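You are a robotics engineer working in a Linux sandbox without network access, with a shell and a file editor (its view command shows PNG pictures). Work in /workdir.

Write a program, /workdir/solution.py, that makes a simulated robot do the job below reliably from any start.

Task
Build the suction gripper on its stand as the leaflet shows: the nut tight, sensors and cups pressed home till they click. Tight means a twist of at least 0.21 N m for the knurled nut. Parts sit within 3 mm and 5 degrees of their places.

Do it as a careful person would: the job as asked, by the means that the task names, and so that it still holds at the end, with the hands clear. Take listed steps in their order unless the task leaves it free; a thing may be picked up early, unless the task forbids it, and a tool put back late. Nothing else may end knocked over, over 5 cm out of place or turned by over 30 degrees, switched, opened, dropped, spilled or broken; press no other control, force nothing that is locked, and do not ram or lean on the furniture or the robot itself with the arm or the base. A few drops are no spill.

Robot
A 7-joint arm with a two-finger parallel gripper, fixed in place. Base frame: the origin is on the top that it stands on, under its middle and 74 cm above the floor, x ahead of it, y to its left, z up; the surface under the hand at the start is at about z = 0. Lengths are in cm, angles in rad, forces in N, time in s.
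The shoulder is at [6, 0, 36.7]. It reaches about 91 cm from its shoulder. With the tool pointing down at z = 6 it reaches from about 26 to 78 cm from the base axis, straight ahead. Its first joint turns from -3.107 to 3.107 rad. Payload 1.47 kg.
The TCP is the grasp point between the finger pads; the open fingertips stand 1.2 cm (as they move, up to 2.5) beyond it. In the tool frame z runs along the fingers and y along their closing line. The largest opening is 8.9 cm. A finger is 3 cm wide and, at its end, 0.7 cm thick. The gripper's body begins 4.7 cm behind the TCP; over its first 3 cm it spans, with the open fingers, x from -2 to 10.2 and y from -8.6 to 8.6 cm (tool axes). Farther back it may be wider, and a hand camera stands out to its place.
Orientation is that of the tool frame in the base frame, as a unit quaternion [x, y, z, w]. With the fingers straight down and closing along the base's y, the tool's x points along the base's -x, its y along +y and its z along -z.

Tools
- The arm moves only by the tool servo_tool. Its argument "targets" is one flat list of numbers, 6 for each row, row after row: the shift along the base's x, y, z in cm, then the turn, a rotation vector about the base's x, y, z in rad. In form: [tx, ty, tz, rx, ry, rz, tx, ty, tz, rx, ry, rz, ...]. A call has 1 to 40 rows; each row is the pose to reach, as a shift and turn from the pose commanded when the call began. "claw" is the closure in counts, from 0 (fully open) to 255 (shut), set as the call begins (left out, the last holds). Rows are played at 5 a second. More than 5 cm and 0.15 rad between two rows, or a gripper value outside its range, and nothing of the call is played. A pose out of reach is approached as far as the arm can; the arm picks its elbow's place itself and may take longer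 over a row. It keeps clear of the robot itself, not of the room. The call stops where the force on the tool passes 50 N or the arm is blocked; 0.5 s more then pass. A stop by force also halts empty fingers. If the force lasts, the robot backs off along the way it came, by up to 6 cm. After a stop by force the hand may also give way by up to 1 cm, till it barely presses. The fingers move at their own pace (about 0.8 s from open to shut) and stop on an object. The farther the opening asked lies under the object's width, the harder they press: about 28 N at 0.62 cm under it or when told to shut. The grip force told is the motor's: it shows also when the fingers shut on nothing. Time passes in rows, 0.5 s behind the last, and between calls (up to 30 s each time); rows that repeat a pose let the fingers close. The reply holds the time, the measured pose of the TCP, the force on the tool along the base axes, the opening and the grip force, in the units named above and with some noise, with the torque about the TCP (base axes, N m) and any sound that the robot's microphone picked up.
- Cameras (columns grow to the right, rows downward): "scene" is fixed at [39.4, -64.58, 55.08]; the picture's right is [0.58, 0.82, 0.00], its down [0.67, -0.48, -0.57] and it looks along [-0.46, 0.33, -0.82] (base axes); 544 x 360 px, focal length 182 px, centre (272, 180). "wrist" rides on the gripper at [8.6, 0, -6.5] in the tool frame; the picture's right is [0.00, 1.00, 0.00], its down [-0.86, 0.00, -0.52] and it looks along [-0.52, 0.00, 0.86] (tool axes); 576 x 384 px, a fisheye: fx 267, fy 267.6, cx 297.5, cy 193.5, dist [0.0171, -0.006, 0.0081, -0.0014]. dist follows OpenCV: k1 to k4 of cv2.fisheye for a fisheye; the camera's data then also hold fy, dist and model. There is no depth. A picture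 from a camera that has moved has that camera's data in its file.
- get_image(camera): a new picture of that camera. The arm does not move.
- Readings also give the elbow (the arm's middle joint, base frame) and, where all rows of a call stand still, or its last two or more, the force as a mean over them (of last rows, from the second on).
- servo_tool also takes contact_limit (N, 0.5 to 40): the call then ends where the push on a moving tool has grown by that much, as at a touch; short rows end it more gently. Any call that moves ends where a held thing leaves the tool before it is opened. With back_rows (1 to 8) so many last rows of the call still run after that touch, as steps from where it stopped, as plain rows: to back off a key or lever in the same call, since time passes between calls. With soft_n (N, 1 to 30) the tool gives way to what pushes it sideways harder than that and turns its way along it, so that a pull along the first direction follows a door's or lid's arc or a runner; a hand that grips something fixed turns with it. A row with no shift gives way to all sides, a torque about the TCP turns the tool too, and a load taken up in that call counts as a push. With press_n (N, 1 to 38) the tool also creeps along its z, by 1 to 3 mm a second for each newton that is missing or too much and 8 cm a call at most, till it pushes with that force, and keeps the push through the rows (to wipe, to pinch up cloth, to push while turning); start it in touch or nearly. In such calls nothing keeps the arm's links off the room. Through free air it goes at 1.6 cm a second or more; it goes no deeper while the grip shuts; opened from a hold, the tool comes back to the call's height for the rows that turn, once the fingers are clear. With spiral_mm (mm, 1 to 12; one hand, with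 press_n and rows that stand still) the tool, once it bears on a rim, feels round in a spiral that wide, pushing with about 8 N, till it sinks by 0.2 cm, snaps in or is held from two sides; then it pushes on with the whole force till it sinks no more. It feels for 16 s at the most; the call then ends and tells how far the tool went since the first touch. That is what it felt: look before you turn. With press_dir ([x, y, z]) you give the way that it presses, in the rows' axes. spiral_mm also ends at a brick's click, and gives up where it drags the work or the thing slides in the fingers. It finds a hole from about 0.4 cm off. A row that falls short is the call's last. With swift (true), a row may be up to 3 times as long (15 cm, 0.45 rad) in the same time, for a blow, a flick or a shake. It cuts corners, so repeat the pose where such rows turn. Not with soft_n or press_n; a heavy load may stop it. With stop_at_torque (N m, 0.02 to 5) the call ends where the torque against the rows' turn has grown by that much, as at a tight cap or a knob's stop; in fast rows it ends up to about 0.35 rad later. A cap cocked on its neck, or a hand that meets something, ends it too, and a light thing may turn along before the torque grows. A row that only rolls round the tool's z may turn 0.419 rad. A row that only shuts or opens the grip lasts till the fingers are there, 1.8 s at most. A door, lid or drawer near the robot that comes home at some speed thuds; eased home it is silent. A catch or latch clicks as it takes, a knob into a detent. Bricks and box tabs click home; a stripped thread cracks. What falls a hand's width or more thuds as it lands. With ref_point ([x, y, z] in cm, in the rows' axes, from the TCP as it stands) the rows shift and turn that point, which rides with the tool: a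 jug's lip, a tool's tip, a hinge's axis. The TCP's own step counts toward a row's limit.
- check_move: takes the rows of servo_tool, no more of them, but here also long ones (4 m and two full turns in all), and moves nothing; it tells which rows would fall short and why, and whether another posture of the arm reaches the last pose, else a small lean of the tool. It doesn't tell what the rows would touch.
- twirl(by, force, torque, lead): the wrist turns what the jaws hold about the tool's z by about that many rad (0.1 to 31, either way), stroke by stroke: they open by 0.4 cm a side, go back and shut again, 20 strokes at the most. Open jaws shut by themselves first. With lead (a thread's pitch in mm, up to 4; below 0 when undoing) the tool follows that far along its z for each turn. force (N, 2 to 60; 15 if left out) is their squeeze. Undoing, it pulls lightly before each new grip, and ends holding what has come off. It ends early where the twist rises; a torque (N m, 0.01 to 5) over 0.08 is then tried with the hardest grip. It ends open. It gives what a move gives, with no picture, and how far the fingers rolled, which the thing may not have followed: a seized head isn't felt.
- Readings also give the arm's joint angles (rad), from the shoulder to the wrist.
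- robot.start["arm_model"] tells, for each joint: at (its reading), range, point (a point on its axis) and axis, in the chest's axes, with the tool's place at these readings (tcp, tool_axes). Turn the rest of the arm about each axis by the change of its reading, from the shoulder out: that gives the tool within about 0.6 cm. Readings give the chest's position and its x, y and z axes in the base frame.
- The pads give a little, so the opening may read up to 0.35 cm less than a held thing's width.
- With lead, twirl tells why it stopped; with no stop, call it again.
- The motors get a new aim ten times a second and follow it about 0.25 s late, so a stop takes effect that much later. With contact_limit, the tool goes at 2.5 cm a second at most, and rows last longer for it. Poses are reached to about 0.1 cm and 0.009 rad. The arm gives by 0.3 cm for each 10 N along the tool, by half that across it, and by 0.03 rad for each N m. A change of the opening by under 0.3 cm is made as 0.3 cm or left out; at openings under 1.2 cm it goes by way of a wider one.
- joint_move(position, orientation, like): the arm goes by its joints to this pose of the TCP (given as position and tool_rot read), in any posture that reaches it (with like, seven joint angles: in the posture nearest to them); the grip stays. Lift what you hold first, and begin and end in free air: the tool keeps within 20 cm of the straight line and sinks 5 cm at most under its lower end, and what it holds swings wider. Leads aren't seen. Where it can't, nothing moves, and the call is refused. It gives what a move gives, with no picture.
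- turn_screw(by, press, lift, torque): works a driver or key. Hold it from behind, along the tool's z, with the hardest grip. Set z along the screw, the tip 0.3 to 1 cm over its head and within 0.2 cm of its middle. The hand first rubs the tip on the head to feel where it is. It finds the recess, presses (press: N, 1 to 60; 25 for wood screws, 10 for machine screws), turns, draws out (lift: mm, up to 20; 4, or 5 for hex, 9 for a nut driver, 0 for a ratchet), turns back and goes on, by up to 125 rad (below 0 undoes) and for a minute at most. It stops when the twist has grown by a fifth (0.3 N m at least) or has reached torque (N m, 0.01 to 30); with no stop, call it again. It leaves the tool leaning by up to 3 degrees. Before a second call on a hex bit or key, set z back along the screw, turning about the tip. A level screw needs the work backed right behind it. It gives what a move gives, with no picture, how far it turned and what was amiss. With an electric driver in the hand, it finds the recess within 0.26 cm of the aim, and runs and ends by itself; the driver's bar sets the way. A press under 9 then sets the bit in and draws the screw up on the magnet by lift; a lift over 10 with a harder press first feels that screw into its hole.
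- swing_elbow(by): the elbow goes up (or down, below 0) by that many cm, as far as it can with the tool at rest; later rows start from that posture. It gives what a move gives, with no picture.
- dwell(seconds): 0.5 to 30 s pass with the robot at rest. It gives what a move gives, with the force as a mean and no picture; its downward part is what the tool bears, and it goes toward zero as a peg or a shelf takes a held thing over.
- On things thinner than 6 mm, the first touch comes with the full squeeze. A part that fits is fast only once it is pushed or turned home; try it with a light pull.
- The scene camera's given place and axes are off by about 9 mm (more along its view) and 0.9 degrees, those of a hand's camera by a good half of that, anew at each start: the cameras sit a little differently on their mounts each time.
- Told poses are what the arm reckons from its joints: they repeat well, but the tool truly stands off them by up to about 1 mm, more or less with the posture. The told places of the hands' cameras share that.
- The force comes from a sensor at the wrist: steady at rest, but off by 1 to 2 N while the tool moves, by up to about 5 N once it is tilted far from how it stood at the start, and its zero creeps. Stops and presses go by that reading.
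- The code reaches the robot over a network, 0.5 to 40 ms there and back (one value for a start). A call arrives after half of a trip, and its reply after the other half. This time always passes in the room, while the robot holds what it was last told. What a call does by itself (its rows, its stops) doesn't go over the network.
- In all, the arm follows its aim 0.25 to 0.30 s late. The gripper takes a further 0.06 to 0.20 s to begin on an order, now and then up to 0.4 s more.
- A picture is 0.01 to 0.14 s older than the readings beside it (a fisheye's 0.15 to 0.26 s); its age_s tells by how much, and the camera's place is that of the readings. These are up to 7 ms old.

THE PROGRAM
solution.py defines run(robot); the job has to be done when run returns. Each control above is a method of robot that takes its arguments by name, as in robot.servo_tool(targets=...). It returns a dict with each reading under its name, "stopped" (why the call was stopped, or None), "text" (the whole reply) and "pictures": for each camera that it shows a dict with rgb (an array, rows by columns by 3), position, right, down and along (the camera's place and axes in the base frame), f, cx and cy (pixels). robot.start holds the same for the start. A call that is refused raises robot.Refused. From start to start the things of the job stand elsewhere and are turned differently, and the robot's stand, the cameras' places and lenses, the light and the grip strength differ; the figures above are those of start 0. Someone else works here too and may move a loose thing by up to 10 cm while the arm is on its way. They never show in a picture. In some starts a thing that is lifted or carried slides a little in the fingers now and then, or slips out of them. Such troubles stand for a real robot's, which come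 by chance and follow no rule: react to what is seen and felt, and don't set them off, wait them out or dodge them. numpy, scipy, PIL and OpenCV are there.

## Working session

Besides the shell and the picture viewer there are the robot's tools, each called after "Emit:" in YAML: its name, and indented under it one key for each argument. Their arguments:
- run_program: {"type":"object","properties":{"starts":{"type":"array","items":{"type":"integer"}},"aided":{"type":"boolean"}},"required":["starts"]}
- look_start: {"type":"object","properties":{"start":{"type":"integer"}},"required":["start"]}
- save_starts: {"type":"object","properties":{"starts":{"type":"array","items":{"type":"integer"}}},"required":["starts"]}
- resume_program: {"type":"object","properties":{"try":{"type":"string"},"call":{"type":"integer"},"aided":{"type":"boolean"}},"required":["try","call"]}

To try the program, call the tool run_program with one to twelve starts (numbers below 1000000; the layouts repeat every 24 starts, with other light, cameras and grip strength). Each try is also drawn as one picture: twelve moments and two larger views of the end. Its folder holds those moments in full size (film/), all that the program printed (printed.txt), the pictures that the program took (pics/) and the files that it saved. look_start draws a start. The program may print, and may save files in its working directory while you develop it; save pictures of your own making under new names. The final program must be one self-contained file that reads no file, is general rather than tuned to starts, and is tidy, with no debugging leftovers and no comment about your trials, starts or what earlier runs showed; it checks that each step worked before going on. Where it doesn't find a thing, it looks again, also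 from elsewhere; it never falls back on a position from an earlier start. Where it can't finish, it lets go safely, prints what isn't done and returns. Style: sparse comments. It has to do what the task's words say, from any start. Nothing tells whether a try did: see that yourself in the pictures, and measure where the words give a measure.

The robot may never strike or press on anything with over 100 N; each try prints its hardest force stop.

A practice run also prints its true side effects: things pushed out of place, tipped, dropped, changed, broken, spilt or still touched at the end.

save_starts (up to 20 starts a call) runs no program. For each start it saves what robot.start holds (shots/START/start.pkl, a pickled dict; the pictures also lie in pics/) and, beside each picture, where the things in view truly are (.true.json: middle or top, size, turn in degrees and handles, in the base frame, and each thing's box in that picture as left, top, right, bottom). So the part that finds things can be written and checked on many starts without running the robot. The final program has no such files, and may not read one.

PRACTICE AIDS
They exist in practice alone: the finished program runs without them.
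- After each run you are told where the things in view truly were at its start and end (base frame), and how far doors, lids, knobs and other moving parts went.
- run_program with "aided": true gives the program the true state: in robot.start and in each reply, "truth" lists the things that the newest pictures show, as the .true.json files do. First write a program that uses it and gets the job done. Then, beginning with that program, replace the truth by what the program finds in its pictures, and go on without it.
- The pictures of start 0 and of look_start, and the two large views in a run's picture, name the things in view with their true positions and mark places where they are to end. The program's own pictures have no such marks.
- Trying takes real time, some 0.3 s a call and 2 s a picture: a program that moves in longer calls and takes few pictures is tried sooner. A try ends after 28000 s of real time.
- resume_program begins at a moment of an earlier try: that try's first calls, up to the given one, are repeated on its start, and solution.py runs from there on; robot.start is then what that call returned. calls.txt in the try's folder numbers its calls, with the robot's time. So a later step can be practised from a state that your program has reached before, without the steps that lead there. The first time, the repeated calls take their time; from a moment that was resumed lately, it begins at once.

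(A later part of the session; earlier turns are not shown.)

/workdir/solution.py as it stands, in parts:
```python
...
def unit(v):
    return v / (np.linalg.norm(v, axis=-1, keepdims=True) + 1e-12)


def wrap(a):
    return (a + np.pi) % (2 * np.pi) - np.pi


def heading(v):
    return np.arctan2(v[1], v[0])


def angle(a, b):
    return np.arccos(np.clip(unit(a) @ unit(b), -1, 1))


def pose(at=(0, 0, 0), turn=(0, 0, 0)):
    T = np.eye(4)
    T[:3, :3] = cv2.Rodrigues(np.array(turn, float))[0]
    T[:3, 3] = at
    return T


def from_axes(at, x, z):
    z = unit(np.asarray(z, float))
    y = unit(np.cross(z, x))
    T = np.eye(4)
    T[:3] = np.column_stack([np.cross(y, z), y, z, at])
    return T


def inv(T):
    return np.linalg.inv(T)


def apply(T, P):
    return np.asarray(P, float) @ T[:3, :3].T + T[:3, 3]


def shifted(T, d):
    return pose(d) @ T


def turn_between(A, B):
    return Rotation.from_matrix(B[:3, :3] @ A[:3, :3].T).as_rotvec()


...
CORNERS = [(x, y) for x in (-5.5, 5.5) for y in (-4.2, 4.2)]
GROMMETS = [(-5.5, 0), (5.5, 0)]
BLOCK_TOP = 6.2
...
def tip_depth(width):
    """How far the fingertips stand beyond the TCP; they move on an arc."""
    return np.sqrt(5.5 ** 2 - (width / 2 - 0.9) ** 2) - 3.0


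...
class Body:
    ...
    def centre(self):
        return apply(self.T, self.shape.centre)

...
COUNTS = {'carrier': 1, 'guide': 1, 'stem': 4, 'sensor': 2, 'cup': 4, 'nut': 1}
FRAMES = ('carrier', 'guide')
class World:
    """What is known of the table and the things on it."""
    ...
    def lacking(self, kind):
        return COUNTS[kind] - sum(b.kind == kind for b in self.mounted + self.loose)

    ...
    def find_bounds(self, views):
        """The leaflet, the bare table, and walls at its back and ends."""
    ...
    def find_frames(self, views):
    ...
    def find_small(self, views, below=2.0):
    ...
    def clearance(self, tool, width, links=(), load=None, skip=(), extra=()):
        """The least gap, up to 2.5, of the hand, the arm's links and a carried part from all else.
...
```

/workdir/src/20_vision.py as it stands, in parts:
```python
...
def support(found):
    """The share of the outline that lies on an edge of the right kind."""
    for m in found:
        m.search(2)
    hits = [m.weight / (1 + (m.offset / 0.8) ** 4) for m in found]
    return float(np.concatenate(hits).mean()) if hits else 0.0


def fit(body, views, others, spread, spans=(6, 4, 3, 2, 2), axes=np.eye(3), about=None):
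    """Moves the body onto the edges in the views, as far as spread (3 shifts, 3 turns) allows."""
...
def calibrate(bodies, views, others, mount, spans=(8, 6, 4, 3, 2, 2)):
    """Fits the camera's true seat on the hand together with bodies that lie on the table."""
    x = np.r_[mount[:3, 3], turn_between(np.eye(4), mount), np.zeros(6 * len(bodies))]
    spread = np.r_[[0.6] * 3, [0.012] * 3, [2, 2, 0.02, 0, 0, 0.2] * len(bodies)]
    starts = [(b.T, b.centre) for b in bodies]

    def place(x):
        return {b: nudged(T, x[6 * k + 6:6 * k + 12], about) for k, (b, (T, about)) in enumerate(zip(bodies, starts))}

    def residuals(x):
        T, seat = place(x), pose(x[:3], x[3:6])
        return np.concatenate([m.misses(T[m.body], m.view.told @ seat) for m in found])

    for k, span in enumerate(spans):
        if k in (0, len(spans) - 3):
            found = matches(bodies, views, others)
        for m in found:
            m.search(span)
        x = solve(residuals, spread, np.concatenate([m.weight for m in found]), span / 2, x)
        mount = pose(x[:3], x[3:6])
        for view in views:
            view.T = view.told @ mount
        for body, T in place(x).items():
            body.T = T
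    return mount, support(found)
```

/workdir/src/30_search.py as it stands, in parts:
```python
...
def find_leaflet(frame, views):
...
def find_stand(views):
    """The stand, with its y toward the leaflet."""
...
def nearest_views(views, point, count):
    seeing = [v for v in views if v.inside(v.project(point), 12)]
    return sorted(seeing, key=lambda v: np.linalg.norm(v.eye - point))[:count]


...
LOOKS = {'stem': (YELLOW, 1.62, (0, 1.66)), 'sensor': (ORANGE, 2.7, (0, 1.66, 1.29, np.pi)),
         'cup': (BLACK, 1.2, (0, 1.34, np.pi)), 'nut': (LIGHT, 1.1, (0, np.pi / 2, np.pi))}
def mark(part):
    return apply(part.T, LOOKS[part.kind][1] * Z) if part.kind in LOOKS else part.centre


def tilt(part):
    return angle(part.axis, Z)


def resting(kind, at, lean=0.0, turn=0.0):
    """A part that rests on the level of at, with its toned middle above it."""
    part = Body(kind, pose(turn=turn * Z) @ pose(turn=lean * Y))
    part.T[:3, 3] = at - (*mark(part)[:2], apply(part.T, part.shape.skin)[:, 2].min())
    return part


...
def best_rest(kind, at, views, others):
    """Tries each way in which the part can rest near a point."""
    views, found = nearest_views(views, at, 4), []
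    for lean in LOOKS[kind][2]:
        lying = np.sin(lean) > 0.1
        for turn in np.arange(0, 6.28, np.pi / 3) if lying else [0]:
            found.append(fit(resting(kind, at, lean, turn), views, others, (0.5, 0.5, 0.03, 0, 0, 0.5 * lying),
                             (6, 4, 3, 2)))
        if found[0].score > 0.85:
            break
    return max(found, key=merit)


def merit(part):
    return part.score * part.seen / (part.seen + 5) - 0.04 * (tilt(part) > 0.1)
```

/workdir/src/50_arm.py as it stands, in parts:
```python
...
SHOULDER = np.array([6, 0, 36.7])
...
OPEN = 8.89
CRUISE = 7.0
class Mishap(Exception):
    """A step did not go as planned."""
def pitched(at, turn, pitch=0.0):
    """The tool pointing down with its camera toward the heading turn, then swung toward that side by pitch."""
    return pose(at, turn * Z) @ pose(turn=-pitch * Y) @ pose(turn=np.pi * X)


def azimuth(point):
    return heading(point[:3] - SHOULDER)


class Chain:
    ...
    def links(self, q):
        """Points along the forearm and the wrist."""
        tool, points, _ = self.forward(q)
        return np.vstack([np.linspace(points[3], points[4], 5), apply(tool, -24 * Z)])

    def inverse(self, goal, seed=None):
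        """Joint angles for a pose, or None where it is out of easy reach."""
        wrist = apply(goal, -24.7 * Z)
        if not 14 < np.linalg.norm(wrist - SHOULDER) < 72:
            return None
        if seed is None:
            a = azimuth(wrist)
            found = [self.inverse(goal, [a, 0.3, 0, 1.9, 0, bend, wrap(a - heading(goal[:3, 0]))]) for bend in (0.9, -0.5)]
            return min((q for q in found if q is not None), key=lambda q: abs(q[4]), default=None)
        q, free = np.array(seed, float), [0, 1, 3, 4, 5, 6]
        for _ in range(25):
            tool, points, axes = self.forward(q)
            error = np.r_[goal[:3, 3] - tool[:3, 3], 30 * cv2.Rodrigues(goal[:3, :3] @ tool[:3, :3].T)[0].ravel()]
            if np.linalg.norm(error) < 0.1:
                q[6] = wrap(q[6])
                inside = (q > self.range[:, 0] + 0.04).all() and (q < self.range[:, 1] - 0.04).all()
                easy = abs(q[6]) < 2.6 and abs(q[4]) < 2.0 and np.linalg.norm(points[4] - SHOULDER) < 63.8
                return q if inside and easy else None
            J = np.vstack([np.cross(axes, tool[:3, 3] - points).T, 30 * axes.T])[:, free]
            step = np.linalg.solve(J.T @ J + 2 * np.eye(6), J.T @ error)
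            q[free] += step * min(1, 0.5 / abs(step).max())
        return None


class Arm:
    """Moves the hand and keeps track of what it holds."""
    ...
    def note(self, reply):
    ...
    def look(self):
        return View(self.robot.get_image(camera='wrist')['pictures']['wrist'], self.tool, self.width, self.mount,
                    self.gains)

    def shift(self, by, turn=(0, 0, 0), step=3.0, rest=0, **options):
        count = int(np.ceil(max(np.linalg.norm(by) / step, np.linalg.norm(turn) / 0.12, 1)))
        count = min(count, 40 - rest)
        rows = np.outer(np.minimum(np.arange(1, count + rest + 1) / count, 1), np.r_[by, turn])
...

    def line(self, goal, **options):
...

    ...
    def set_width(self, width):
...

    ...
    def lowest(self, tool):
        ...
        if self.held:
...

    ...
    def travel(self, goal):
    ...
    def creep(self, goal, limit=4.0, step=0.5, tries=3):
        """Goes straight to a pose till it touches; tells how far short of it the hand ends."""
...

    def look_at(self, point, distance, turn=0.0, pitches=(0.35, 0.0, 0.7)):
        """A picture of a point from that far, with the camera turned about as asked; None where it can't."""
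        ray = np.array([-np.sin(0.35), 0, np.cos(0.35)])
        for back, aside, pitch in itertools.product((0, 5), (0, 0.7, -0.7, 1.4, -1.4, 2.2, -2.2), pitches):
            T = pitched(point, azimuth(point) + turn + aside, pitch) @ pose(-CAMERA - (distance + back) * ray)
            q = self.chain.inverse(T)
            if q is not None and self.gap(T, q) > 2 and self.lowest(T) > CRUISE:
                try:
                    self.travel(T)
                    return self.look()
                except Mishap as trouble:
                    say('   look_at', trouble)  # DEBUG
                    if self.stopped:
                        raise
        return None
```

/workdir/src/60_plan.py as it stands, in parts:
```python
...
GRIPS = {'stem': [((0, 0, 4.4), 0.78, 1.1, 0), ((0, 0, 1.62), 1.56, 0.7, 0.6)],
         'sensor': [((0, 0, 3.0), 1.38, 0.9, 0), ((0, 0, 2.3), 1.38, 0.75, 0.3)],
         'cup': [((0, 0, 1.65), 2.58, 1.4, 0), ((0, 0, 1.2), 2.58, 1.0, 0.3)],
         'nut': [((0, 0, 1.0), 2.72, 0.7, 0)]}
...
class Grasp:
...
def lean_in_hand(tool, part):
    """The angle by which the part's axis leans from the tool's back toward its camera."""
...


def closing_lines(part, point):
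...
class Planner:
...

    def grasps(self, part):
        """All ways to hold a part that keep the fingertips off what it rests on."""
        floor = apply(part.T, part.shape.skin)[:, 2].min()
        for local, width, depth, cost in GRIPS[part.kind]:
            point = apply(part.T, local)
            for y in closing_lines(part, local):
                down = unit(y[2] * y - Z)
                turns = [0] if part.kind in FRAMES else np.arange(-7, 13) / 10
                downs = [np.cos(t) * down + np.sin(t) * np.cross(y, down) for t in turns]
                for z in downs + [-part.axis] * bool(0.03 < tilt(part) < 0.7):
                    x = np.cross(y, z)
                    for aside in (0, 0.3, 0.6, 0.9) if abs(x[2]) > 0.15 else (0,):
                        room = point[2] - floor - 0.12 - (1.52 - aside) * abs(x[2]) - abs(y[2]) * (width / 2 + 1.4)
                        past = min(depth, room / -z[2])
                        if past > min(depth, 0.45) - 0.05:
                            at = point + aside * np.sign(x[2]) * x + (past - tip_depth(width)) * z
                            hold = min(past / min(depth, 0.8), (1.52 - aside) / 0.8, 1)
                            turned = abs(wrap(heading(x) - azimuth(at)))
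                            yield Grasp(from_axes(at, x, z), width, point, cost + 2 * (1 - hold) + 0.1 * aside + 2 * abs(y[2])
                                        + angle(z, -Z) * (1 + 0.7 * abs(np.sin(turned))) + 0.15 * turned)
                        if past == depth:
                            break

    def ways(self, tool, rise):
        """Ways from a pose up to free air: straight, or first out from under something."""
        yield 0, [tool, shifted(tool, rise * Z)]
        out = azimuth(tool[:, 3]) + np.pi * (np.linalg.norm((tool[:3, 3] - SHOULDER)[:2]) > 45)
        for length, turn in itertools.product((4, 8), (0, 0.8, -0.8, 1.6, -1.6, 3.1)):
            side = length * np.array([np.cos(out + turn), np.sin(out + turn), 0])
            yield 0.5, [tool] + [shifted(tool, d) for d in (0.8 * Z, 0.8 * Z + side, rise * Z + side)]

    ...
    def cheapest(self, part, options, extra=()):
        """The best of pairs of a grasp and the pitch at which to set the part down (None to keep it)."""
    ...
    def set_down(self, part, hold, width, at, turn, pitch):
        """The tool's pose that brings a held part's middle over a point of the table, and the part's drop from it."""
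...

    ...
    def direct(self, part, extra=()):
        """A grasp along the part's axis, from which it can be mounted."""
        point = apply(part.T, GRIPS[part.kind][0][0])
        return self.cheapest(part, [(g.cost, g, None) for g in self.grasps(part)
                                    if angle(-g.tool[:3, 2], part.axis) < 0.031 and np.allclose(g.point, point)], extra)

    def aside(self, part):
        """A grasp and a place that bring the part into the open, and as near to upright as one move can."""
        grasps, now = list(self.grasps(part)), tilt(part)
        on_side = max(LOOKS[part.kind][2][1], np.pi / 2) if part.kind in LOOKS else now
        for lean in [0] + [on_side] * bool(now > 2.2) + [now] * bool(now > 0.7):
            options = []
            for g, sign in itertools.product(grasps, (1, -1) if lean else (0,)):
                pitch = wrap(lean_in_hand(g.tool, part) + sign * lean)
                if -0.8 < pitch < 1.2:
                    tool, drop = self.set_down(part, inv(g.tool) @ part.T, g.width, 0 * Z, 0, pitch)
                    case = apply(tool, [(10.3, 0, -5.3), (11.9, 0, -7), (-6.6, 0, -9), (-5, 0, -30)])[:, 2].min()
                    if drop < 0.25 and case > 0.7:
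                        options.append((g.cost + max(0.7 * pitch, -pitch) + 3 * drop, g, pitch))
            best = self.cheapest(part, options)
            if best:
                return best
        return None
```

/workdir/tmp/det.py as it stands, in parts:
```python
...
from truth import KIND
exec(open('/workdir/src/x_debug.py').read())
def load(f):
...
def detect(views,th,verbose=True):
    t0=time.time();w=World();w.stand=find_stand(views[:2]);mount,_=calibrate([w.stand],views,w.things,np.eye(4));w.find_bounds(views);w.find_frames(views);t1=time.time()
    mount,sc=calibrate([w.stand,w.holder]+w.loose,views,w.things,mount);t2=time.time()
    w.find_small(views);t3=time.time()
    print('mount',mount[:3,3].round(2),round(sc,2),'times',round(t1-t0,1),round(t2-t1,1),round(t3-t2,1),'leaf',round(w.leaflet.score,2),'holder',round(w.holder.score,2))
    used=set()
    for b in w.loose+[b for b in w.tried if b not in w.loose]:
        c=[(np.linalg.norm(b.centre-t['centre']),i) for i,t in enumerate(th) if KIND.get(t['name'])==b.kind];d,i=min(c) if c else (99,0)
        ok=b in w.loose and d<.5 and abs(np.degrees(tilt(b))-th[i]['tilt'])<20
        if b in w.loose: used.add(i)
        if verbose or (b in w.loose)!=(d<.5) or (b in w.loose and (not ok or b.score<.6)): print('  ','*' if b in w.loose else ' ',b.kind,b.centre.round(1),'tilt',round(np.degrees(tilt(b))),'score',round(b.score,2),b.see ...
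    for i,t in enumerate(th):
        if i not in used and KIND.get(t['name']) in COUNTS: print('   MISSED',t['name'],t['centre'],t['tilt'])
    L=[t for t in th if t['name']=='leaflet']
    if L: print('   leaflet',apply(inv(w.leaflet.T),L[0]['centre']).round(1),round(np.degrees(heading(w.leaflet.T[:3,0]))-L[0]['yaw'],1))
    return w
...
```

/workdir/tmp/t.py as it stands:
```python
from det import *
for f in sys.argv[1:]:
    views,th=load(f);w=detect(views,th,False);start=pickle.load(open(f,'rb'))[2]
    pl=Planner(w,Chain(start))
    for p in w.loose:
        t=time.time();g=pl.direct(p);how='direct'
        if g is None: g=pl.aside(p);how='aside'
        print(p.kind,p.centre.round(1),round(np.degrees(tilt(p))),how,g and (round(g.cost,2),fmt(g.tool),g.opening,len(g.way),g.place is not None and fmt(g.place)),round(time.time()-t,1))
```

```bash
cd /workdir; python3 - <<'EOF'
s=open('src/60_plan.py').read()
old=s[s.index("    def grasps(self"):s.index("    def ways(self")]
new='''    def grasps(self, part, straight=False):
        """All ways to hold a part, or those along its axis, that keep the fingertips off what it rests on."""
        floor = apply(part.T, part.shape.skin)[:, 2].min()
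        for local, width, depth, cost in GRIPS[part.kind][:1 if straight else None]:
            point = apply(part.T, local)
            for y in closing_lines(part, local):
                down = unit(y[2] * y - Z)
                turns = [] if straight or part.kind in FRAMES else [t / 10 for t in range(-7, 13) if t or tilt(part) > 0.1]
                downs = [np.cos(t) * down + np.sin(t) * np.cross(y, down) for t in turns]
                for z in downs + [-part.axis] * bool(tilt(part) < 0.7):
                    x = np.cross(y, z)
                    turned = abs(wrap(heading(x) - azimuth(point)))
                    effort = cost + 2 * abs(y[2]) + angle(z, -Z) * (1 + 0.7 * abs(np.sin(turned))) + 0.15 * turned
                    for aside in (0, 0.3, 0.6, 0.9) if abs(x[2]) > 0.15 else (0, 0.45, -0.45, 0.9, -0.9):
                        room = point[2] - floor - 0.12 - (1.52 - aside) * abs(x[2]) - abs(y[2]) * (width / 2 + 1.4)
                        past = min(depth, room / -z[2])
                        if past > min(depth, 0.45) - 0.05:
                            at = point + np.copysign(1, x[2]) * aside * x + (past - tip_depth(width)) * z
                            hold = min(past / min(depth, 0.8), (1.52 - abs(aside)) / 0.8, 1)
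                            yield Grasp(from_axes(at, x, z), width, point, effort + 2 * (1 - hold) + 0.4 * abs(aside))

'''
s=s.replace(old,new)
old=s[s.index("        point = apply(part.T, GRIPS[part.kind][0][0])"):s.index("    def aside(self")]
s=s.replace(old,"        return self.cheapest(part, [(g.cost, g, None) for g in self.grasps(part, True)], extra)\n\n")
s+='''
    def over(self, part, hold, seat, stand):
        """The tool's pose with the held part in its seat."""
        if part.kind in FRAMES:
            turns = (0, np.pi)
        else:
            seat = pose(seat[:3, 3])
            now = heading((seat @ inv(hold))[:3, 0])
            turns = heading(stand[:3, 0]) - now + np.array([0, 0.5, -0.5, 1.1, -1.1, 1.57, -1.57, 2.2, -2.2, 3.14])
        options = []
        for turn in turns:
            tool = seat @ pose(turn=turn * Z) @ inv(hold)
            q = self.chain.inverse(tool)
            if q is not None:
                gap = self.world.clearance(shifted(tool, 0.5 * Z), GRIPS[part.kind][0][1] + 1.2, self.chain.links(q))
                options.append((0.1 * len(options) + max(abs(q[6]) - 1.5, 0) + 3 * max(0.5 - gap, 0), tool))
        if not options:
            raise Mishap(f'the seat of the {part.kind} is out of reach')
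        return min(options, key=lambda option: option[0])[1]
'''
open('src/60_plan.py','w').write(s)

s=open('src/30_search.py').read()
old=s[s.index("        if found[0].score > 0.85:"):s.index("def merit")]
new='''        if found[0].score > 0.85:
            break
    best = max(found, key=merit)
    if 0.2 < best.score < 0.7 and len(views) > 1:
        starts = [Body(kind, best.T)] + [resting(kind, at * (1, 1, 0) + max(at[2] - 1, 0.2) * Z, 0.45, turn)
                                         for turn in np.arange(4) * np.pi / 2]
        leaning = max((fit(b, views, others, (0.5, 0.5, 0.4, 0.25, 0.25, 0.25), (6, 4, 3, 3, 2, 2)) for b in starts), key=merit)
        if merit(leaning) > merit(best) + 0.12:
            return leaning
    return best


'''
s=s.replace(old,new)
open('src/30_search.py','w').write(s)
EOF
cat > src/70_job.py <<'EOF'


# ---------------------------------------------------------------- the job

# The steps of the leaflet: the part, what it goes on, and its seat there.
STEPS = ([('carrier', 'stand', (0, 0, BLOCK_TOP))] + [('stem', 'carrier', (x, y, 0.07)) for x, y in CORNERS]
         + [('guide', 'carrier', (0, 0, 2.4)), ('nut', 'guide', (0, 0, 0.8))]
         + [('sensor', 'guide', (x, y, -0.17)) for x, y in GROMMETS] + [('cup', 'guide', (x, y, 3.2)) for x, y in CORNERS])
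# How far above its seat a part can first touch, and how far above it it may rest once it is in its hole.
ENTRY = {'carrier': (4.55, 0.3), 'stem': (0.93, 0.4), 'guide': (4.0, 0.3), 'nut': (1.35, 1.0), 'sensor': (1.2, 1.0),
         'cup': (0.78, 0.45)}
# Where to look, in the stand's axes, from how far, and how the camera is turned.
SURVEY = [(0, 0, 24, 1.5), (-14, 9, 32, 1.0), (-36, 2, 32, 0), (-18, -10, 32, -0.7), (0, -2, 24, -1.5),
          (13, -16, 32, -0.7), (33, -14, 32, 0), (33, 9, 32, 0), (13, 8, 30, 0.7)]
NUT_TORQUE = 0.3
THREAD_MM = 1.25
MOST_PUSH = 32


class Builder:
    def __init__(self, robot):
        self.robot, self.world = robot, World()
        self.arm = Arm(robot, self.world)
        self.planner = Planner(self.world, self.arm.chain)
        self.done, self.searches = 0, 0

    def build(self):
        self.persist(self.find_place)
        self.persist(self.clear_stand)
        for step in STEPS:
            self.persist(lambda: self.mount(*step))
            self.done += 1

    def persist(self, step):
        """Repeats a step till it tells that it is through, and sorts things out after each mishap."""
        trouble, mishaps = None, 0
        for _ in range(24):
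            try:
                if trouble:
                    self.recover()
                    trouble = None
                if step():
                    return
            except Mishap as mishap:
                print(f'{mishap}; trying again')
                trouble, mishaps = mishap, mishaps + 1
                if mishaps > 7:
                    break
        raise trouble or Mishap('no part could be brought into reach')

    # ------------------------------------------------------------ looking

    def find_place(self):
        arm, world = self.arm, self.world
        views = [arm.look()]
        below = SHOULDER * (1, 1, 0) + 38 * unit((arm.tool[:3, 3] - SHOULDER) * (1, 1, 0))
        for turn in (0, 1.5, -1.5, 0):
            stand = find_stand(views)
            if stand and merit(stand) > 0.35:
                world.stand = stand
                views += arm.look_at(stand.T[:3, 3], 44)
                stand = find_stand(views)
                if stand and merit(stand) > 0.25 and find_leaflet(stand.T, views).score > 0.4:
                    break
            views += arm.look_at(below, 46, turn)
        else:
            world.stand = None
            raise Mishap('the stand was not found')
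        world.stand = stand
        world.find_bounds(views)
        views += self.survey()
        arm.mount = calibrate([stand], views, world.things, arm.mount)
        world.find_bounds(views)
        world.loose = []
        world.find_frames(views)
        arm.mount = calibrate([b for b in world.things if b.kind in ('stand', *FRAMES)], views, world.things, arm.mount)
        world.find_small(views)
        debug_world(self, views)  # DEBUG
        if any(map(world.lacking, COUNTS)):
            self.search()
        return True

    def survey(self, turned=0.0, stops=SURVEY):
        return [view for x, y, distance, turn in stops
                for view in self.arm.look_at(apply(self.world.stand.T, (x, y, 0)), distance, wrap(turn + turned))]

    def search(self):
        """Looks the table over again, forgets what has moved and finds what is lacking."""
        world = self.world
        self.searches += 1
        views = self.survey((0.6, -0.6, 1.2)[self.searches % 3])
        for closer in (False, True):
            if closer:
                views += self.survey(0, [(9 * np.cos(a), 8 * np.sin(a), 22, a - 1) for a in np.arange(5) * 1.26 + self.searches])
            world.loose = [b for b in world.loose if self.is_there(b, nearest_views(views, b.centre, 4))]
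            world.find_bounds(views)
            world.find_frames(views)
            world.find_small(views)
            if any(map(world.lacking, COUNTS)):
                world.find_small(views, 11)
            if not any(map(world.lacking, COUNTS)):
                break
        debug_world(self, views)  # DEBUG

    def is_there(self, part, views):
        spin = 0.1 if part.kind in FRAMES or np.sin(tilt(part)) > 0.1 else 0
        fit(part, views, self.world.things, (0.5, 0.5, 0.02, 0, 0, spin))
        return merit(part) > PLAIN[part.kind] + 0.1

    def refind(self, part, view):
        """Fixes a part's place from close by, and checks that its neighbours have stayed."""
        world = self.world
        for other in world.loose:
            if other is not part and np.linalg.norm(other.centre - part.centre) < 18:
                check = fit(Body(other.kind, other.T), [view], [b for b in world.things if b is not other],
                            (0.2, 0.2, 0.02, 0, 0, 0), (3, 2))
                if check.seen > 40 and check.score < 0.15:
                    raise Mishap(f'a {other.kind} has moved')
        if not self.is_there(part, [view]):
            others = [b for b in world.things if b is not part]
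            if part.kind in LOOKS:
                at = mark(part) * (1, 1, 0)
                found = best_rest(part.kind, at + world.floor(at, part.centre[2]) * Z, [view], others)
                if merit(found) > merit(part):
                    part.T, part.score, part.seen = found.T, found.score, found.seen
            if merit(part) < PLAIN[part.kind]:
                world.loose.remove(part)
                raise Mishap(f'the {part.kind} is not where it was')

    def check_hold(self, view):
        """Finds how the part sits in the fingers, where it may have slid."""
        arm, part = self.arm, self.arm.held
        others, axes = self.world.things, arm.tool[:3, :3]
        spin = 0.02 * (part.kind in FRAMES)
        firm = fit(Body(part.kind, part.T), [view], others, (0.04, 0.1, 0.02, 0.002, 0.002, spin), (3, 2, 2), axes)
        slid = fit(Body(part.kind, part.T), [view], others, (0.4, 0.1, 0.4, 0.004, 0.1, spin), (14, 10, 6, 4, 2, 2), axes,
                   apply(arm.tool, 1.8 * Z))
        best = slid if slid.score > firm.score + 0.15 else firm
        debug_hold(self, firm, slid)  # DEBUG
        part.T, arm.hold = best.T, inv(arm.tool) @ best.T

    # ------------------------------------------------------------ handling

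    def take(self, part, plan):
        """Grips and lifts a part by the grasp that plan gives; returns that grasp, or None where there is none."""
        arm = self.arm
        for _ in range(3):
            grasp = plan(part)
            if grasp is None:
                return None
            say(f' take {part.kind} {fmt(part.T)} by {fmt(grasp.tool)} open {grasp.opening:.1f} cost {grasp.cost:.2f} legs {len(grasp.way)}', grasp.place is not None and fmt(grasp.place))  # DEBUG
            arm.set_width(grasp.opening)
            arm.travel(grasp.way[-1])
            before = part.T
            self.refind(part, arm.look())
            change = part.T @ inv(before)
            debug_part(self, part, 'seen')  # DEBUG
            if np.linalg.norm(apply(change, grasp.point) - grasp.point) < 0.4 and angle(part.axis, before[:3, 2]) < 0.12:
                break
        way = [change @ T for T in grasp.way]
        for k in range(len(way) - 2, -1, -1):
            if arm.creep(way[k], 5, tries=2) > 0.3:
                self.back_out(way[k + 1:])
                raise Mishap(f'the way to the {part.kind} is blocked')
        arm.line(way[0], rest=1)
        arm.set_width(0)
        if not -0.6 < arm.width - grasp.width < 0.3:
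            say('   width', arm.width)  # DEBUG
            arm.set_width(grasp.opening)
            self.back_out(way[1:])
            raise Mishap(f'the grip on the {part.kind} failed')
        point = apply(inv(arm.tool) @ change, grasp.point)
        turn = np.arctan2(*(inv(arm.tool) @ part.T)[:2, 0][::-1]) if part.kind in FRAMES else 0
        square = pose(turn=(np.round(turn / (np.pi / 2)) * np.pi / 2 - turn) * Z)
        arm.held, arm.hold = part, pose(point * (1, 0, 1)) @ square @ pose(-point) @ inv(arm.tool) @ part.T
        self.world.loose.remove(part)
        say('   width', arm.width, 'point', point.round(2))  # DEBUG
        for T in way[1:]:
            arm.line(T, step=1.5)
        return grasp

    def back_out(self, way):
        for T in way:
            self.arm.line(T, step=1.5)

    def let_go(self, more=1.3):
        arm = self.arm
        part, arm.held = arm.held, None
        arm.set_width(max(arm.width, GRIPS[part.kind][0][1]) + more)
        return part

    def rise(self, least=0.0):
        arm = self.arm
        arm.shift(max(least, CRUISE + 0.3 - arm.lowest(arm.tool)) * Z, step=1.5, rest=2)

    def put_down(self, place, lean):
        """Sets the held part on the table, leaning by that much, with the tool about at place."""
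        arm, part = self.arm, self.arm.held
        arm.travel(shifted(place, (CRUISE + 0.3) * Z))
        view, planned = arm.look(), lean_in_hand(arm.tool, part)
        at = apply(place @ arm.hold, part.shape.centre) * (1, 1, 0)
        self.check_hold(view)
        pitch = np.arcsin(place[2, 0]) + wrap(lean_in_hand(arm.tool, part) - planned)
        place = self.planner.set_down(part, arm.hold, arm.width, at, heading(place[:3, 0]), pitch)[0]
        arm.line(shifted(place, 1.2 * Z))
        short = arm.creep(shifted(place, -0.4 * Z), 3, 0.2, 2)
        self.let_go(1.5)
        self.rise()
        if part.kind in LOOKS:
            rest = min(LOOKS[part.kind][2], key=lambda r: abs(r - tilt(part)))
            part.T = resting(part.kind, mark(part) * (1, 1, 0), rest, heading(part.axis)).T
        else:
            part.T = pose(part.T[:3, 3] * (1, 1, 0), heading(part.T[:3, 0]) * Z)
        self.world.loose.append(part)
        say(f'   put down short {short - 0.4:.2f}')  # DEBUG
        self.refind(part, arm.look())
        debug_part(self, part, 'put')  # DEBUG

    def move_aside(self, part):
        grasp = self.take(part, self.planner.aside)
        if grasp:
            self.put_down(grasp.place, 0)
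        return bool(grasp)

    def put_back(self):
        """Sets whatever the hand holds down in the open."""
        arm, part = self.arm, self.arm.held
        lean = lean_in_hand(arm.tool, part)
        for pitch in (lean, lean - np.pi / 2, lean + np.pi / 2, 0):
            place = self.planner.place(part, Grasp(arm.tool, arm.width, None, 0), wrap(pitch), {})
            if place is not None:
                return self.put_down(place, 0)
        raise Mishap(f'there is no room for the {part.kind}')

    def recover(self):
        self.rise(2)
        if self.arm.held:
            self.put_back()
        elif self.world.table is not None:
            self.arm.set_width(OPEN)
            self.search()

    def clear_stand(self):
        """Moves one of the parts away that the growing gripper would shut in; tells whether none is left."""
        world, frames, built = self.world, {'stand': self.world.stand.T}, []
        for kind, base, seat in STEPS:
            built.append(Body(kind, frames[base] @ pose(seat)))
            frames[kind] = built[-1].T
        near = [b for b in world.loose if b.kind != 'carrier' and min(c.gap(apply(b.T, b.shape.skin), 11) for c in built) < 11]
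        for part in sorted(near, key=lambda b: -b.centre[2]):
            if min(b.gap(apply(part.T, part.shape.skin)) for b in built) < 1 or not self.planner.direct(part, built):
                if self.move_aside(part):
                    return False
        return True

    # ------------------------------------------------------------ mounting

    def mount(self, kind, base, seat):
        """Mounts a part, or else brings one nearer to a grasp; tells whether it is mounted."""
        world = self.world
        parts = sorted((b for b in world.loose if b.kind == kind), key=lambda b: np.linalg.norm(b.centre - world.stand.centre))
        if not parts:
            raise Mishap(f'no {kind} was found')
        for part in parts:
            if self.take(part, self.planner.direct):
                self.insert(part, next(b for b in world.things if b.kind == base and b not in world.loose), pose(seat))
                return True
        neighbours = [b for b in world.loose if b.kind != kind and any(np.linalg.norm(b.centre - p.centre) < 12 for p in parts)]
        if not any(self.move_aside(b) for b in parts + neighbours):
            raise Mishap(f'no {kind} can be gripped')
        return False

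    def insert(self, part, base, seat):
        arm, world = self.arm, self.world
        entry, inside = ENTRY[part.kind]
        for attempt in range(3):
            arm.travel(shifted(self.planner.over(part, arm.hold, base.T @ seat, world.stand.T), (entry + 1.6) * Z))
            view = arm.look()
            self.check_hold(view)
            was = base.T  # DEBUG
            fit(base, [view], world.things + [part], (0.15, 0.15, 0.04, 0, 0, 0.012), (4, 3, 2, 2))
            say(f'   base moved {(base.T - was)[:3, 3].round(2)} {np.degrees(turn_between(was, base.T)[2]):.2f} score {base.score:.2f} {base.seen}')  # DEBUG
            goal = self.planner.over(part, arm.hold, base.T @ seat, world.stand.T)
            arm.line(shifted(goal, (entry + 0.7) * Z), rest=2)
            arm.line(shifted(goal, (entry + 0.6) * Z), rest=1)
            if self.sink(goal, inside) and (part.kind not in ('sensor', 'cup') or self.press()):
                break
            arm.shift((goal[2, 3] + entry + 1.6 - arm.tool[2, 3]) * Z, step=0.5)
        else:
            raise Mishap(f'the {part.kind} does not go in')
        self.let_go()
        if part.kind == 'nut':
            self.tighten(part)
        self.rise(5)
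        part.T = base.T @ seat if part.kind not in FRAMES else pose((base.T @ seat)[:3, 3], heading(base.T[:3, 0]) * Z)
        self.confirm(part)
        world.mounted.append(part)

    def sink(self, goal, inside):
        """Lowers the part into its hole, feeling for it where it lands on the rim."""
        arm = self.arm
        for k in range(3):
            arm.creep(shifted(arm.tool, (goal[2, 3] - 0.3 - arm.tool[2, 3]) * Z), 4, 0.25)
            short = arm.tool[2, 3] - goal[2, 3]
            say(f'   sink short {short:.2f} off {(arm.tool - goal)[:2, 3].round(2)}')  # DEBUG
            if short < inside or k == 2:
                break
            arm.shift(0 * Z, rest=2, press_n=8, spiral_mm=3.5, press_dir=[0, 0, -1])
            if arm.tool[2, 3] - goal[2, 3] > short - 0.15:
                break
        return arm.tool[2, 3] - goal[2, 3] < inside + 0.15

    def press(self):
        """Pushes harder step by step till the part clicks."""
        arm = self.arm
        zero, clicked = min(arm.force[2], 2), False
        for _ in range(16):
            arm.shift(-0.25 * Z, rest=1)
            clicked = bool(arm.heard)
            if clicked or arm.force[2] - zero > MOST_PUSH:
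                break
        say('   press', clicked, arm.force, arm.tool[2, 3])  # DEBUG
        arm.shift(max(arm.force[2] - zero - 3, 0) * 0.04 * Z, rest=1)
        return clicked

    def tighten(self, nut):
        arm = self.arm
        arm.line(pitched(apply(nut.T, 0.35 * Z) + tip_depth(2.7) * Z, heading(arm.tool[:3, 0])), step=0.5, rest=1)
        stops = 0
        for _ in range(7):
            reply = arm.note(self.robot.twirl(by=2 if stops else 25, lead=THREAD_MM, torque=NUT_TORQUE))
            stops = stops + 1 if 'torque' in (arm.stopped or '') else 0
            if stops == 2:
                return
        raise Mishap('the nut does not get tight')

    def confirm(self, part):
        """Checks by eye, from up to three sides, that a part sits in its seat."""
        arm, seat = self.arm, part.T
        for turn in (None, 1.2, -1.2):
            for view in [arm.look()] if turn is None else arm.look_at(part.centre, 19, turn, (0, 0.35)):
                part.T = seat
                fit(part, [view], self.world.things, (0.15, 0.15, 0.03, 0, 0, 0.01 * (part.kind in FRAMES)), (4, 3, 2, 2))
                say(f'   confirm {part.kind} {(part.T - seat)[:3, 3].round(2)} score {part.score:.2f} {part.seen}')  # DEBUG
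                debug_part(self, part, 'mounted')  # DEBUG
                if merit(part) > PLAIN[part.kind] and np.linalg.norm((part.T - seat)[:3, 3]) < 0.28:
                    return
        raise Mishap(f'the {part.kind} is not in its seat')

    def finish(self):
        """Leaves the hand empty and clear of everything."""
        arm = self.arm
        try:
            if arm.held:
                self.rise(2)
                self.put_back()
        except Mishap as mishap:
            print(mishap)
        if arm.held:
            arm.creep(shifted(arm.tool, -arm.lowest(arm.tool) * Z))
            self.let_go()
        arm.shift(max(24 - arm.lowest(arm.tool), 0) * Z)


def run(robot):
    robot = Spy(robot)  # DEBUG
    builder = Builder(robot)
    try:
        builder.build()
        print('The gripper is built.')
    except Mishap as mishap:
        print(f'Giving up: {mishap}. Not mounted: ' + ', '.join(kind for kind, _, _ in STEPS[builder.done:]))
    builder.finish()
    debug_end(builder)  # DEBUG
EOF
python3 - <<'EOF'
s=open('/workdir/src/50_arm.py').read()
s=s.replace("return self.look()\n","return [self.look()]\n").replace("""                        raise
        return None""","""                        raise
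        return []""").replace("A picture of a point from that far, with the camera turned about as asked; None where it can't.","A list of one picture of a point, from that far and turned about as asked; empty where it can't.")
open('/workdir/src/50_arm.py','w').write(s)
s=open('/workdir/src/20_vision.py').read()
s=s.replace("return mount, support(found)","return mount")
open('/workdir/src/20_vision.py','w').write(s)
s=open('/workdir/tmp/det.py').read()
s=s.replace("mount,_=cal","mount=cal").replace("mount,sc=cal","sc=0;mount=cal")
open('/workdir/tmp/det.py','w').write(s)
EOF
cat > src/x_debug.py <<'EOF'


import pickle, time
np.set_printoptions(suppress=True, linewidth=200)
LOG = open('log.txt', 'w') if __name__ != '__main__' and 'NOLOG' not in globals() else None
_print = print
NOTES = []
def say(*a):
    _print(*a, file=LOG, flush=True)
def print(*a):
    say('##', *a)
    NOTES.append(' '.join(map(str, a))) if LOG else 0
NAMES = {'carrier frame':'carrier','guide frame':'guide','cup stem':'stem','suction cup':'cup','board sensor':'sensor','knurled nut':'nut','parts holder':'holder','leaflet':'leaflet'}
def fmt(T): return f"{T[:3,3].round(2)} yaw {np.degrees(heading(T[:3,0])):.1f} tilt {np.degrees(angle(T[:3,2],Z)):.0f}"
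class Spy:
    def __init__(s, robot):
        s.r, s.truth, s.seen, s.n, s.pics, s.t0, s.arm = robot, [], [], 0, 0, time.time(), None
    def __getattr__(s, k):
        f = getattr(s.r, k)
        if k in ('start', 'Refused'): return f
        def call(**kw):
            o = f(**kw); s.n += 1
            if k == 'get_image':
                s.truth = o.get('truth', []); s.seen += s.truth; s.pics += 1
                pickle.dump((o['pictures']['wrist'], s.arm.tool, s.arm.width, s.arm.mount, s.arm.gains, s.truth), open(f'v{s.n}.pkl', 'wb'))
            return o
        return call
def debug_reply(arm, o):
    arm.robot.arm = arm
    skip = ('t:','position','tool_rot','ft_force','torque','width','grasp_force','joint angles','elbow','chest position','chest axes','truth','mean force','joints allow','stops so far','arm_model')
    extra = [l.replace("the force on the tool changed by as much as was asked; the commanded pose now lies on the row's line, as far along as the tool got", 'touch') for l in o['text'].split('\n') if not l.startswith(skip)]
    if extra and o['t'] > 0: say(f'     |{arm.robot.n}', o['t'], o['position'], 'F', o['ft_force'], 'w', o['width'], extra)
def truly(truth, part):
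    c = [(np.linalg.norm(part.centre - t['centre']), k) for k, t in enumerate(truth) if NAMES.get(t['name']) == part.kind]
    if not c: return ''
    t = truth[min(c)[1]]
    return f"err {(part.centre - t['centre']).round(1)} T{t['tilt']}" + (f" Y{t['yaw']}" if part.kind in FRAMES else '')
def debug_part(b, part, tag):
    say(f'   {tag}@{b.robot.n} {fmt(part.T)} score {part.score:.2f} {part.seen}', truly(b.robot.truth, part))
def debug_hold(b, firm, slid):
    H = inv(b.arm.tool); f = lambda p: f'{((H @ p.T) - b.arm.hold)[:3, 3].round(2)} {np.degrees(turn_between(b.arm.hold, H @ p.T)).round(1)} {p.score:.2f} {p.seen}'
    say(f'   hold@{b.robot.n} w {b.arm.width} firm', f(firm), 'slid', f(slid), truly(b.robot.truth, firm))
def debug_world(b, views):
    w = b.world
    say(f'world@{b.robot.n} stand', fmt(w.stand.T), 'mount', b.arm.mount[:3, 3].round(2), 'extent', np.round(w.extent), f'leaflet {w.leaflet.score:.2f}', 'lacking', [k for k in COUNTS if w.lacking(k)])
    for p in w.loose: say('   ', p.kind, fmt(p.T), f'{p.score:.2f} {p.seen}', truly(b.robot.seen[::-1], p))
    pickle.dump(([(v.data, v.tool) for v in views], b.robot.seen, b.robot.start), open(f'survey{b.searches}.pkl', 'wb')); b.robot.seen = []
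def debug_end(b):
    _print(' | '.join(NOTES)[-600:], f'[{b.robot.n} calls, {b.robot.pics} pictures, {time.time() - b.robot.t0:.0f} s, cpu {time.process_time():.0f}]')
EOF
cat > build.sh <<'EOF'
#!/bin/bash
# build.sh dev|final
cd /workdir
if [ "$1" = final ]; then cat src/[1-7]0_*.py | grep -v '# DEBUG$' > solution.py; else cat src/[1-7]0_*.py src/x_debug.py > solution.py; fi
python3 -c "compile(open('/workdir/solution.py').read(),'s','exec')"
EOF
chmod +x build.sh; ./build.sh dev; sed -i "s/^exec(open('\/workdir\/src\/x_debug.py').read())/NOLOG=1;_p=print;exec(open('\/workdir\/src\/x_debug.py').read());print=_p/" tmp/det.py; python3 tmp/t.py runs/015_start1/survey.pkl | tail -13
```

```text
guide [29.2  9.   0.4] 0 direct (np.float64(0.23), '[29.21  8.97  2.56] yaw 107.3 tilt 180', 5.08, 2, False) 0.1
carrier [25.4 26.7  1.2] 0 direct (np.float64(0.14), '[25.36 26.75  2.55] yaw 2.2 tilt 180', 5.08, 2, False) 0.1
stem [35.4 26.   3.2] 0 direct (np.float64(0.0), '[35.43 25.98  5.79] yaw 41.4 tilt 180', 2.2800000000000002, 2, False) 0.1
stem [57.5 32.1  3.2] 0 direct (np.float64(0.0), '[57.49 32.12  5.8 ] yaw 32.0 tilt 180', 2.2800000000000002, 2, False) 0.1
stem [71.1  3.3  3.1] 0 direct (np.float64(0.0), '[71.09  3.33  5.78] yaw 2.9 tilt 180', 2.2800000000000002, 2, False) 0.1
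stem [82.6 33.5  3.1] 0 aside (np.float64(1.19), '[81.81 33.14  5.45] yaw 23.6 tilt 140', 2.2800000000000002, 2, '[52.41  2.53  5.45] yaw 3.1 tilt 140') 3.9
sensor [41.4 29.7  2. ] 0 direct (np.float64(0.0), '[41.39 29.66  4.61] yaw 40.0 tilt 180', 2.88, 2, False) 0.0
sensor [65.4 32.2  2. ] 0 direct (np.float64(0.0), '[65.39 32.23  4.61] yaw 28.5 tilt 180', 2.88, 2, False) 0.0
cup [86.  15.2  1.1] 0 aside (np.float64(1.02), '[85.05 15.01  3.05] yaw 10.8 tilt 146', 4.08, 2, '[52.35  2.52  3.03] yaw 3.1 tilt 146') 3.3
cup [47.6 28.3  1.1] 0 direct (np.float64(0.34), '[47.57 28.76  2.7 ] yaw 94.2 tilt 180', 4.08, 2, False) 0.4
cup [52.8 16.1  1.1] 0 direct (np.float64(1.7), '[52.89 15.22  2.72] yaw 94.0 tilt 180', 4.08, 2, False) 0.8
cup [72.7  9.7  1.1] 0 direct (np.float64(1.64), '[72.85  8.82  2.72] yaw 98.3 tilt 180', 4.08, 2, False) 0.6
nut [46.4 13.6  0.8] 0 direct (np.float64(0.24), '[46.42 13.55  2.78] yaw -71.5 tilt 180', 4.220000000000001, 2, False) 0.8
```

Emit:
run_program:
  starts: [0,1]
  aided: true

```text
start 0: the program ran to its end; ended at 1057 s after 635 calls; force stops 0; side effects: none; picture: runs/016_start0/film.png
truly, at the start (base frame, cm): carrier frame middle [33.7, -17.4, 1.2], turned -179.0 degrees; guide frame middle [31.1, 0.1, 0.5], turned -91.0 degrees; cup stem middle [22.8, -36.9, 3.2], turned 55.0 degrees; cup stem middle [41.7, -29.8, 3.2], turned 34.0 degrees; cup stem middle [10.6, -54.4, 3.2], turned 148.0 degrees; cup stem middle [52.4, -56.1, 3.2], turned -155.0 degrees; suction cup middle [37.9, -35.9, 1.1], turned 86.0 degrees; suction cup middle [42.3, -43.4, 1.1], turned -71.0 degrees; suction cup middle [31.4, -64.4, 2.7], turned -83.0 degrees; suction cup middle [43.9, -54.7, 1.1], turned -116.0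 degrees; board sensor middle [16.4, -66.1, 2.0], turned 152.0 degrees; board sensor middle [36.6, -40.2, 2.0], turned -101.0 degrees; knurled nut middle [29.7, -51.5, 2.4], turned -164.0 degrees; parts holder middle [30.7, -55.1, 0.8], turned -88.0 degrees
truly, at the end (base frame, cm): carrier frame middle [31.5, -33.0, 7.4], turned 89.0 degrees; guide frame middle [31.6, -33.0, 9.1], turned 89.0 degrees; cup stem middle [27.4, -27.4, 9.4], turned 14.0 degrees; cup stem middle [35.8, -27.5, 9.4], turned -16.0 degrees; cup stem middle [27.3, -38.4, 9.4], turned 143.0 degrees; cup stem middle [35.7, -38.5, 9.4], turned -90.0 degrees; suction cup middle [5.6, -46.3, 1.1], turned -2.0 degrees; suction cup middle [42.3, -43.4, 1.1], turned -71.0 degrees; suction cup middle [31.4, -64.4, 2.7], turned -83.0 degrees; suction cup middle [43.9, -54.7, 1.1], turned -116.0 degrees; board sensor middle [14.5, -46.1, 0.9], turned 10.0 degrees; board sensor middle [31.7, -27.5, 10.4], turned -139.0 degrees; knurled nut middle [31.5, -33.0, 10.1], turned 136.0 degrees; parts holder middle [30.7, -55.1, 0.8], turned -88.0 degrees
no nut can be gripped; trying again | the sensor is not in its seat; trying again | the sensor is not where it was; trying again | the sensor does not go in; trying again | the sensor is not where it was; trying again | the grip on the sensor failed; trying again | the grip on the sensor failed; trying again | the grip on the sensor failed; trying again | the grip on the sensor failed; trying again | Giving up: the grip on the sensor failed. Not mounted: sensor, cup, cup, cup, cup [635 calls, 135 pictures, 1523 s, cpu 109]

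start 1: the program ran to its end; ended at 1186 s after 683 calls; force stops 0; side effects: none; picture: runs/016_start1/film.png
truly, at the start (base frame, cm): carrier frame middle [25.1, 26.7, 1.2], turned 2.0 degrees; guide frame middle [28.9, 8.9, 0.5], turned -73.0 degrees; cup stem middle [35.2, 25.9, 3.2], turned 136.0 degrees; cup stem middle [70.7, 3.3, 3.2], turned 3.0 degrees; cup stem middle [57.2, 32.0, 3.2], turned 72.0 degrees; suction cup middle [52.5, 16.0, 1.1], turned -113.0 degrees; suction cup middle [47.3, 28.2, 1.1], turned 69.0 degrees; suction cup middle [85.6, 15.1, 1.1], turned -151.0 degrees; suction cup middle [72.4, 9.6, 1.1], turned -177.0 degrees; board sensor middle [41.1, 29.5, 2.0], turned -15.0 degrees; board sensor middle [65.1, 32.1, 2.0], turned 17.0 degrees; knurled nut middle [46.1, 13.5, 0.8], turned 77.0 degrees; parts holder middle [66.7, 18.2, 0.8], turned 3.0 degrees
truly, at the end (base frame, cm): carrier frame middle [48.0, 21.5, 7.4], turned 0.0 degrees; guide frame middle [48.1, 21.5, 9.1], turned 180.0 degrees; cup stem middle [42.6, 17.3, 9.4], turned 94.0 degrees; cup stem middle [53.6, 25.6, 9.4], turned 152.0 degrees; cup stem middle [53.5, 17.2, 9.4], turned 0.0 degrees; cup stem middle [42.6, 25.7, 9.4], turned 39.0 degrees; suction cup middle [60.1, -2.5, 1.1], turned 150.0 degrees; suction cup middle [51.2, -6.3, 1.1], turned -34.0 degrees; suction cup middle [85.6, 15.1, 1.1], turned -151.0 degrees; suction cup middle [72.4, 9.6, 1.1], turned -177.0 degrees; board sensor middle [42.6, 21.5, 10.4], turned -55.0 degrees; board sensor middle [52.8, 2.3, 0.9], turned -85.0 degrees; knurled nut middle [48.0, 21.5, 10.1], turned 100.0 degrees; parts holder middle [66.7, 18.2, 0.8], turned 3.0 degrees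; leaflet middle [48.0, 47.4, 13.3], turned 0.0 degrees
a stem has moved; trying again | the sensor is not in its seat; trying again | the sensor is not in its seat; trying again | the sensor is not where it was; trying again | the sensor is not where it was; trying again | the sensor is not where it was; trying again | the sensor does not go in; trying again | the sensor is not where it was; trying again | no sensor can be gripped; trying again | Giving up: no sensor can be gripped. Not mounted: sensor, cup, cup, cup, cup [683 calls, 134 pictures, 1698 s, cpu 138]
```

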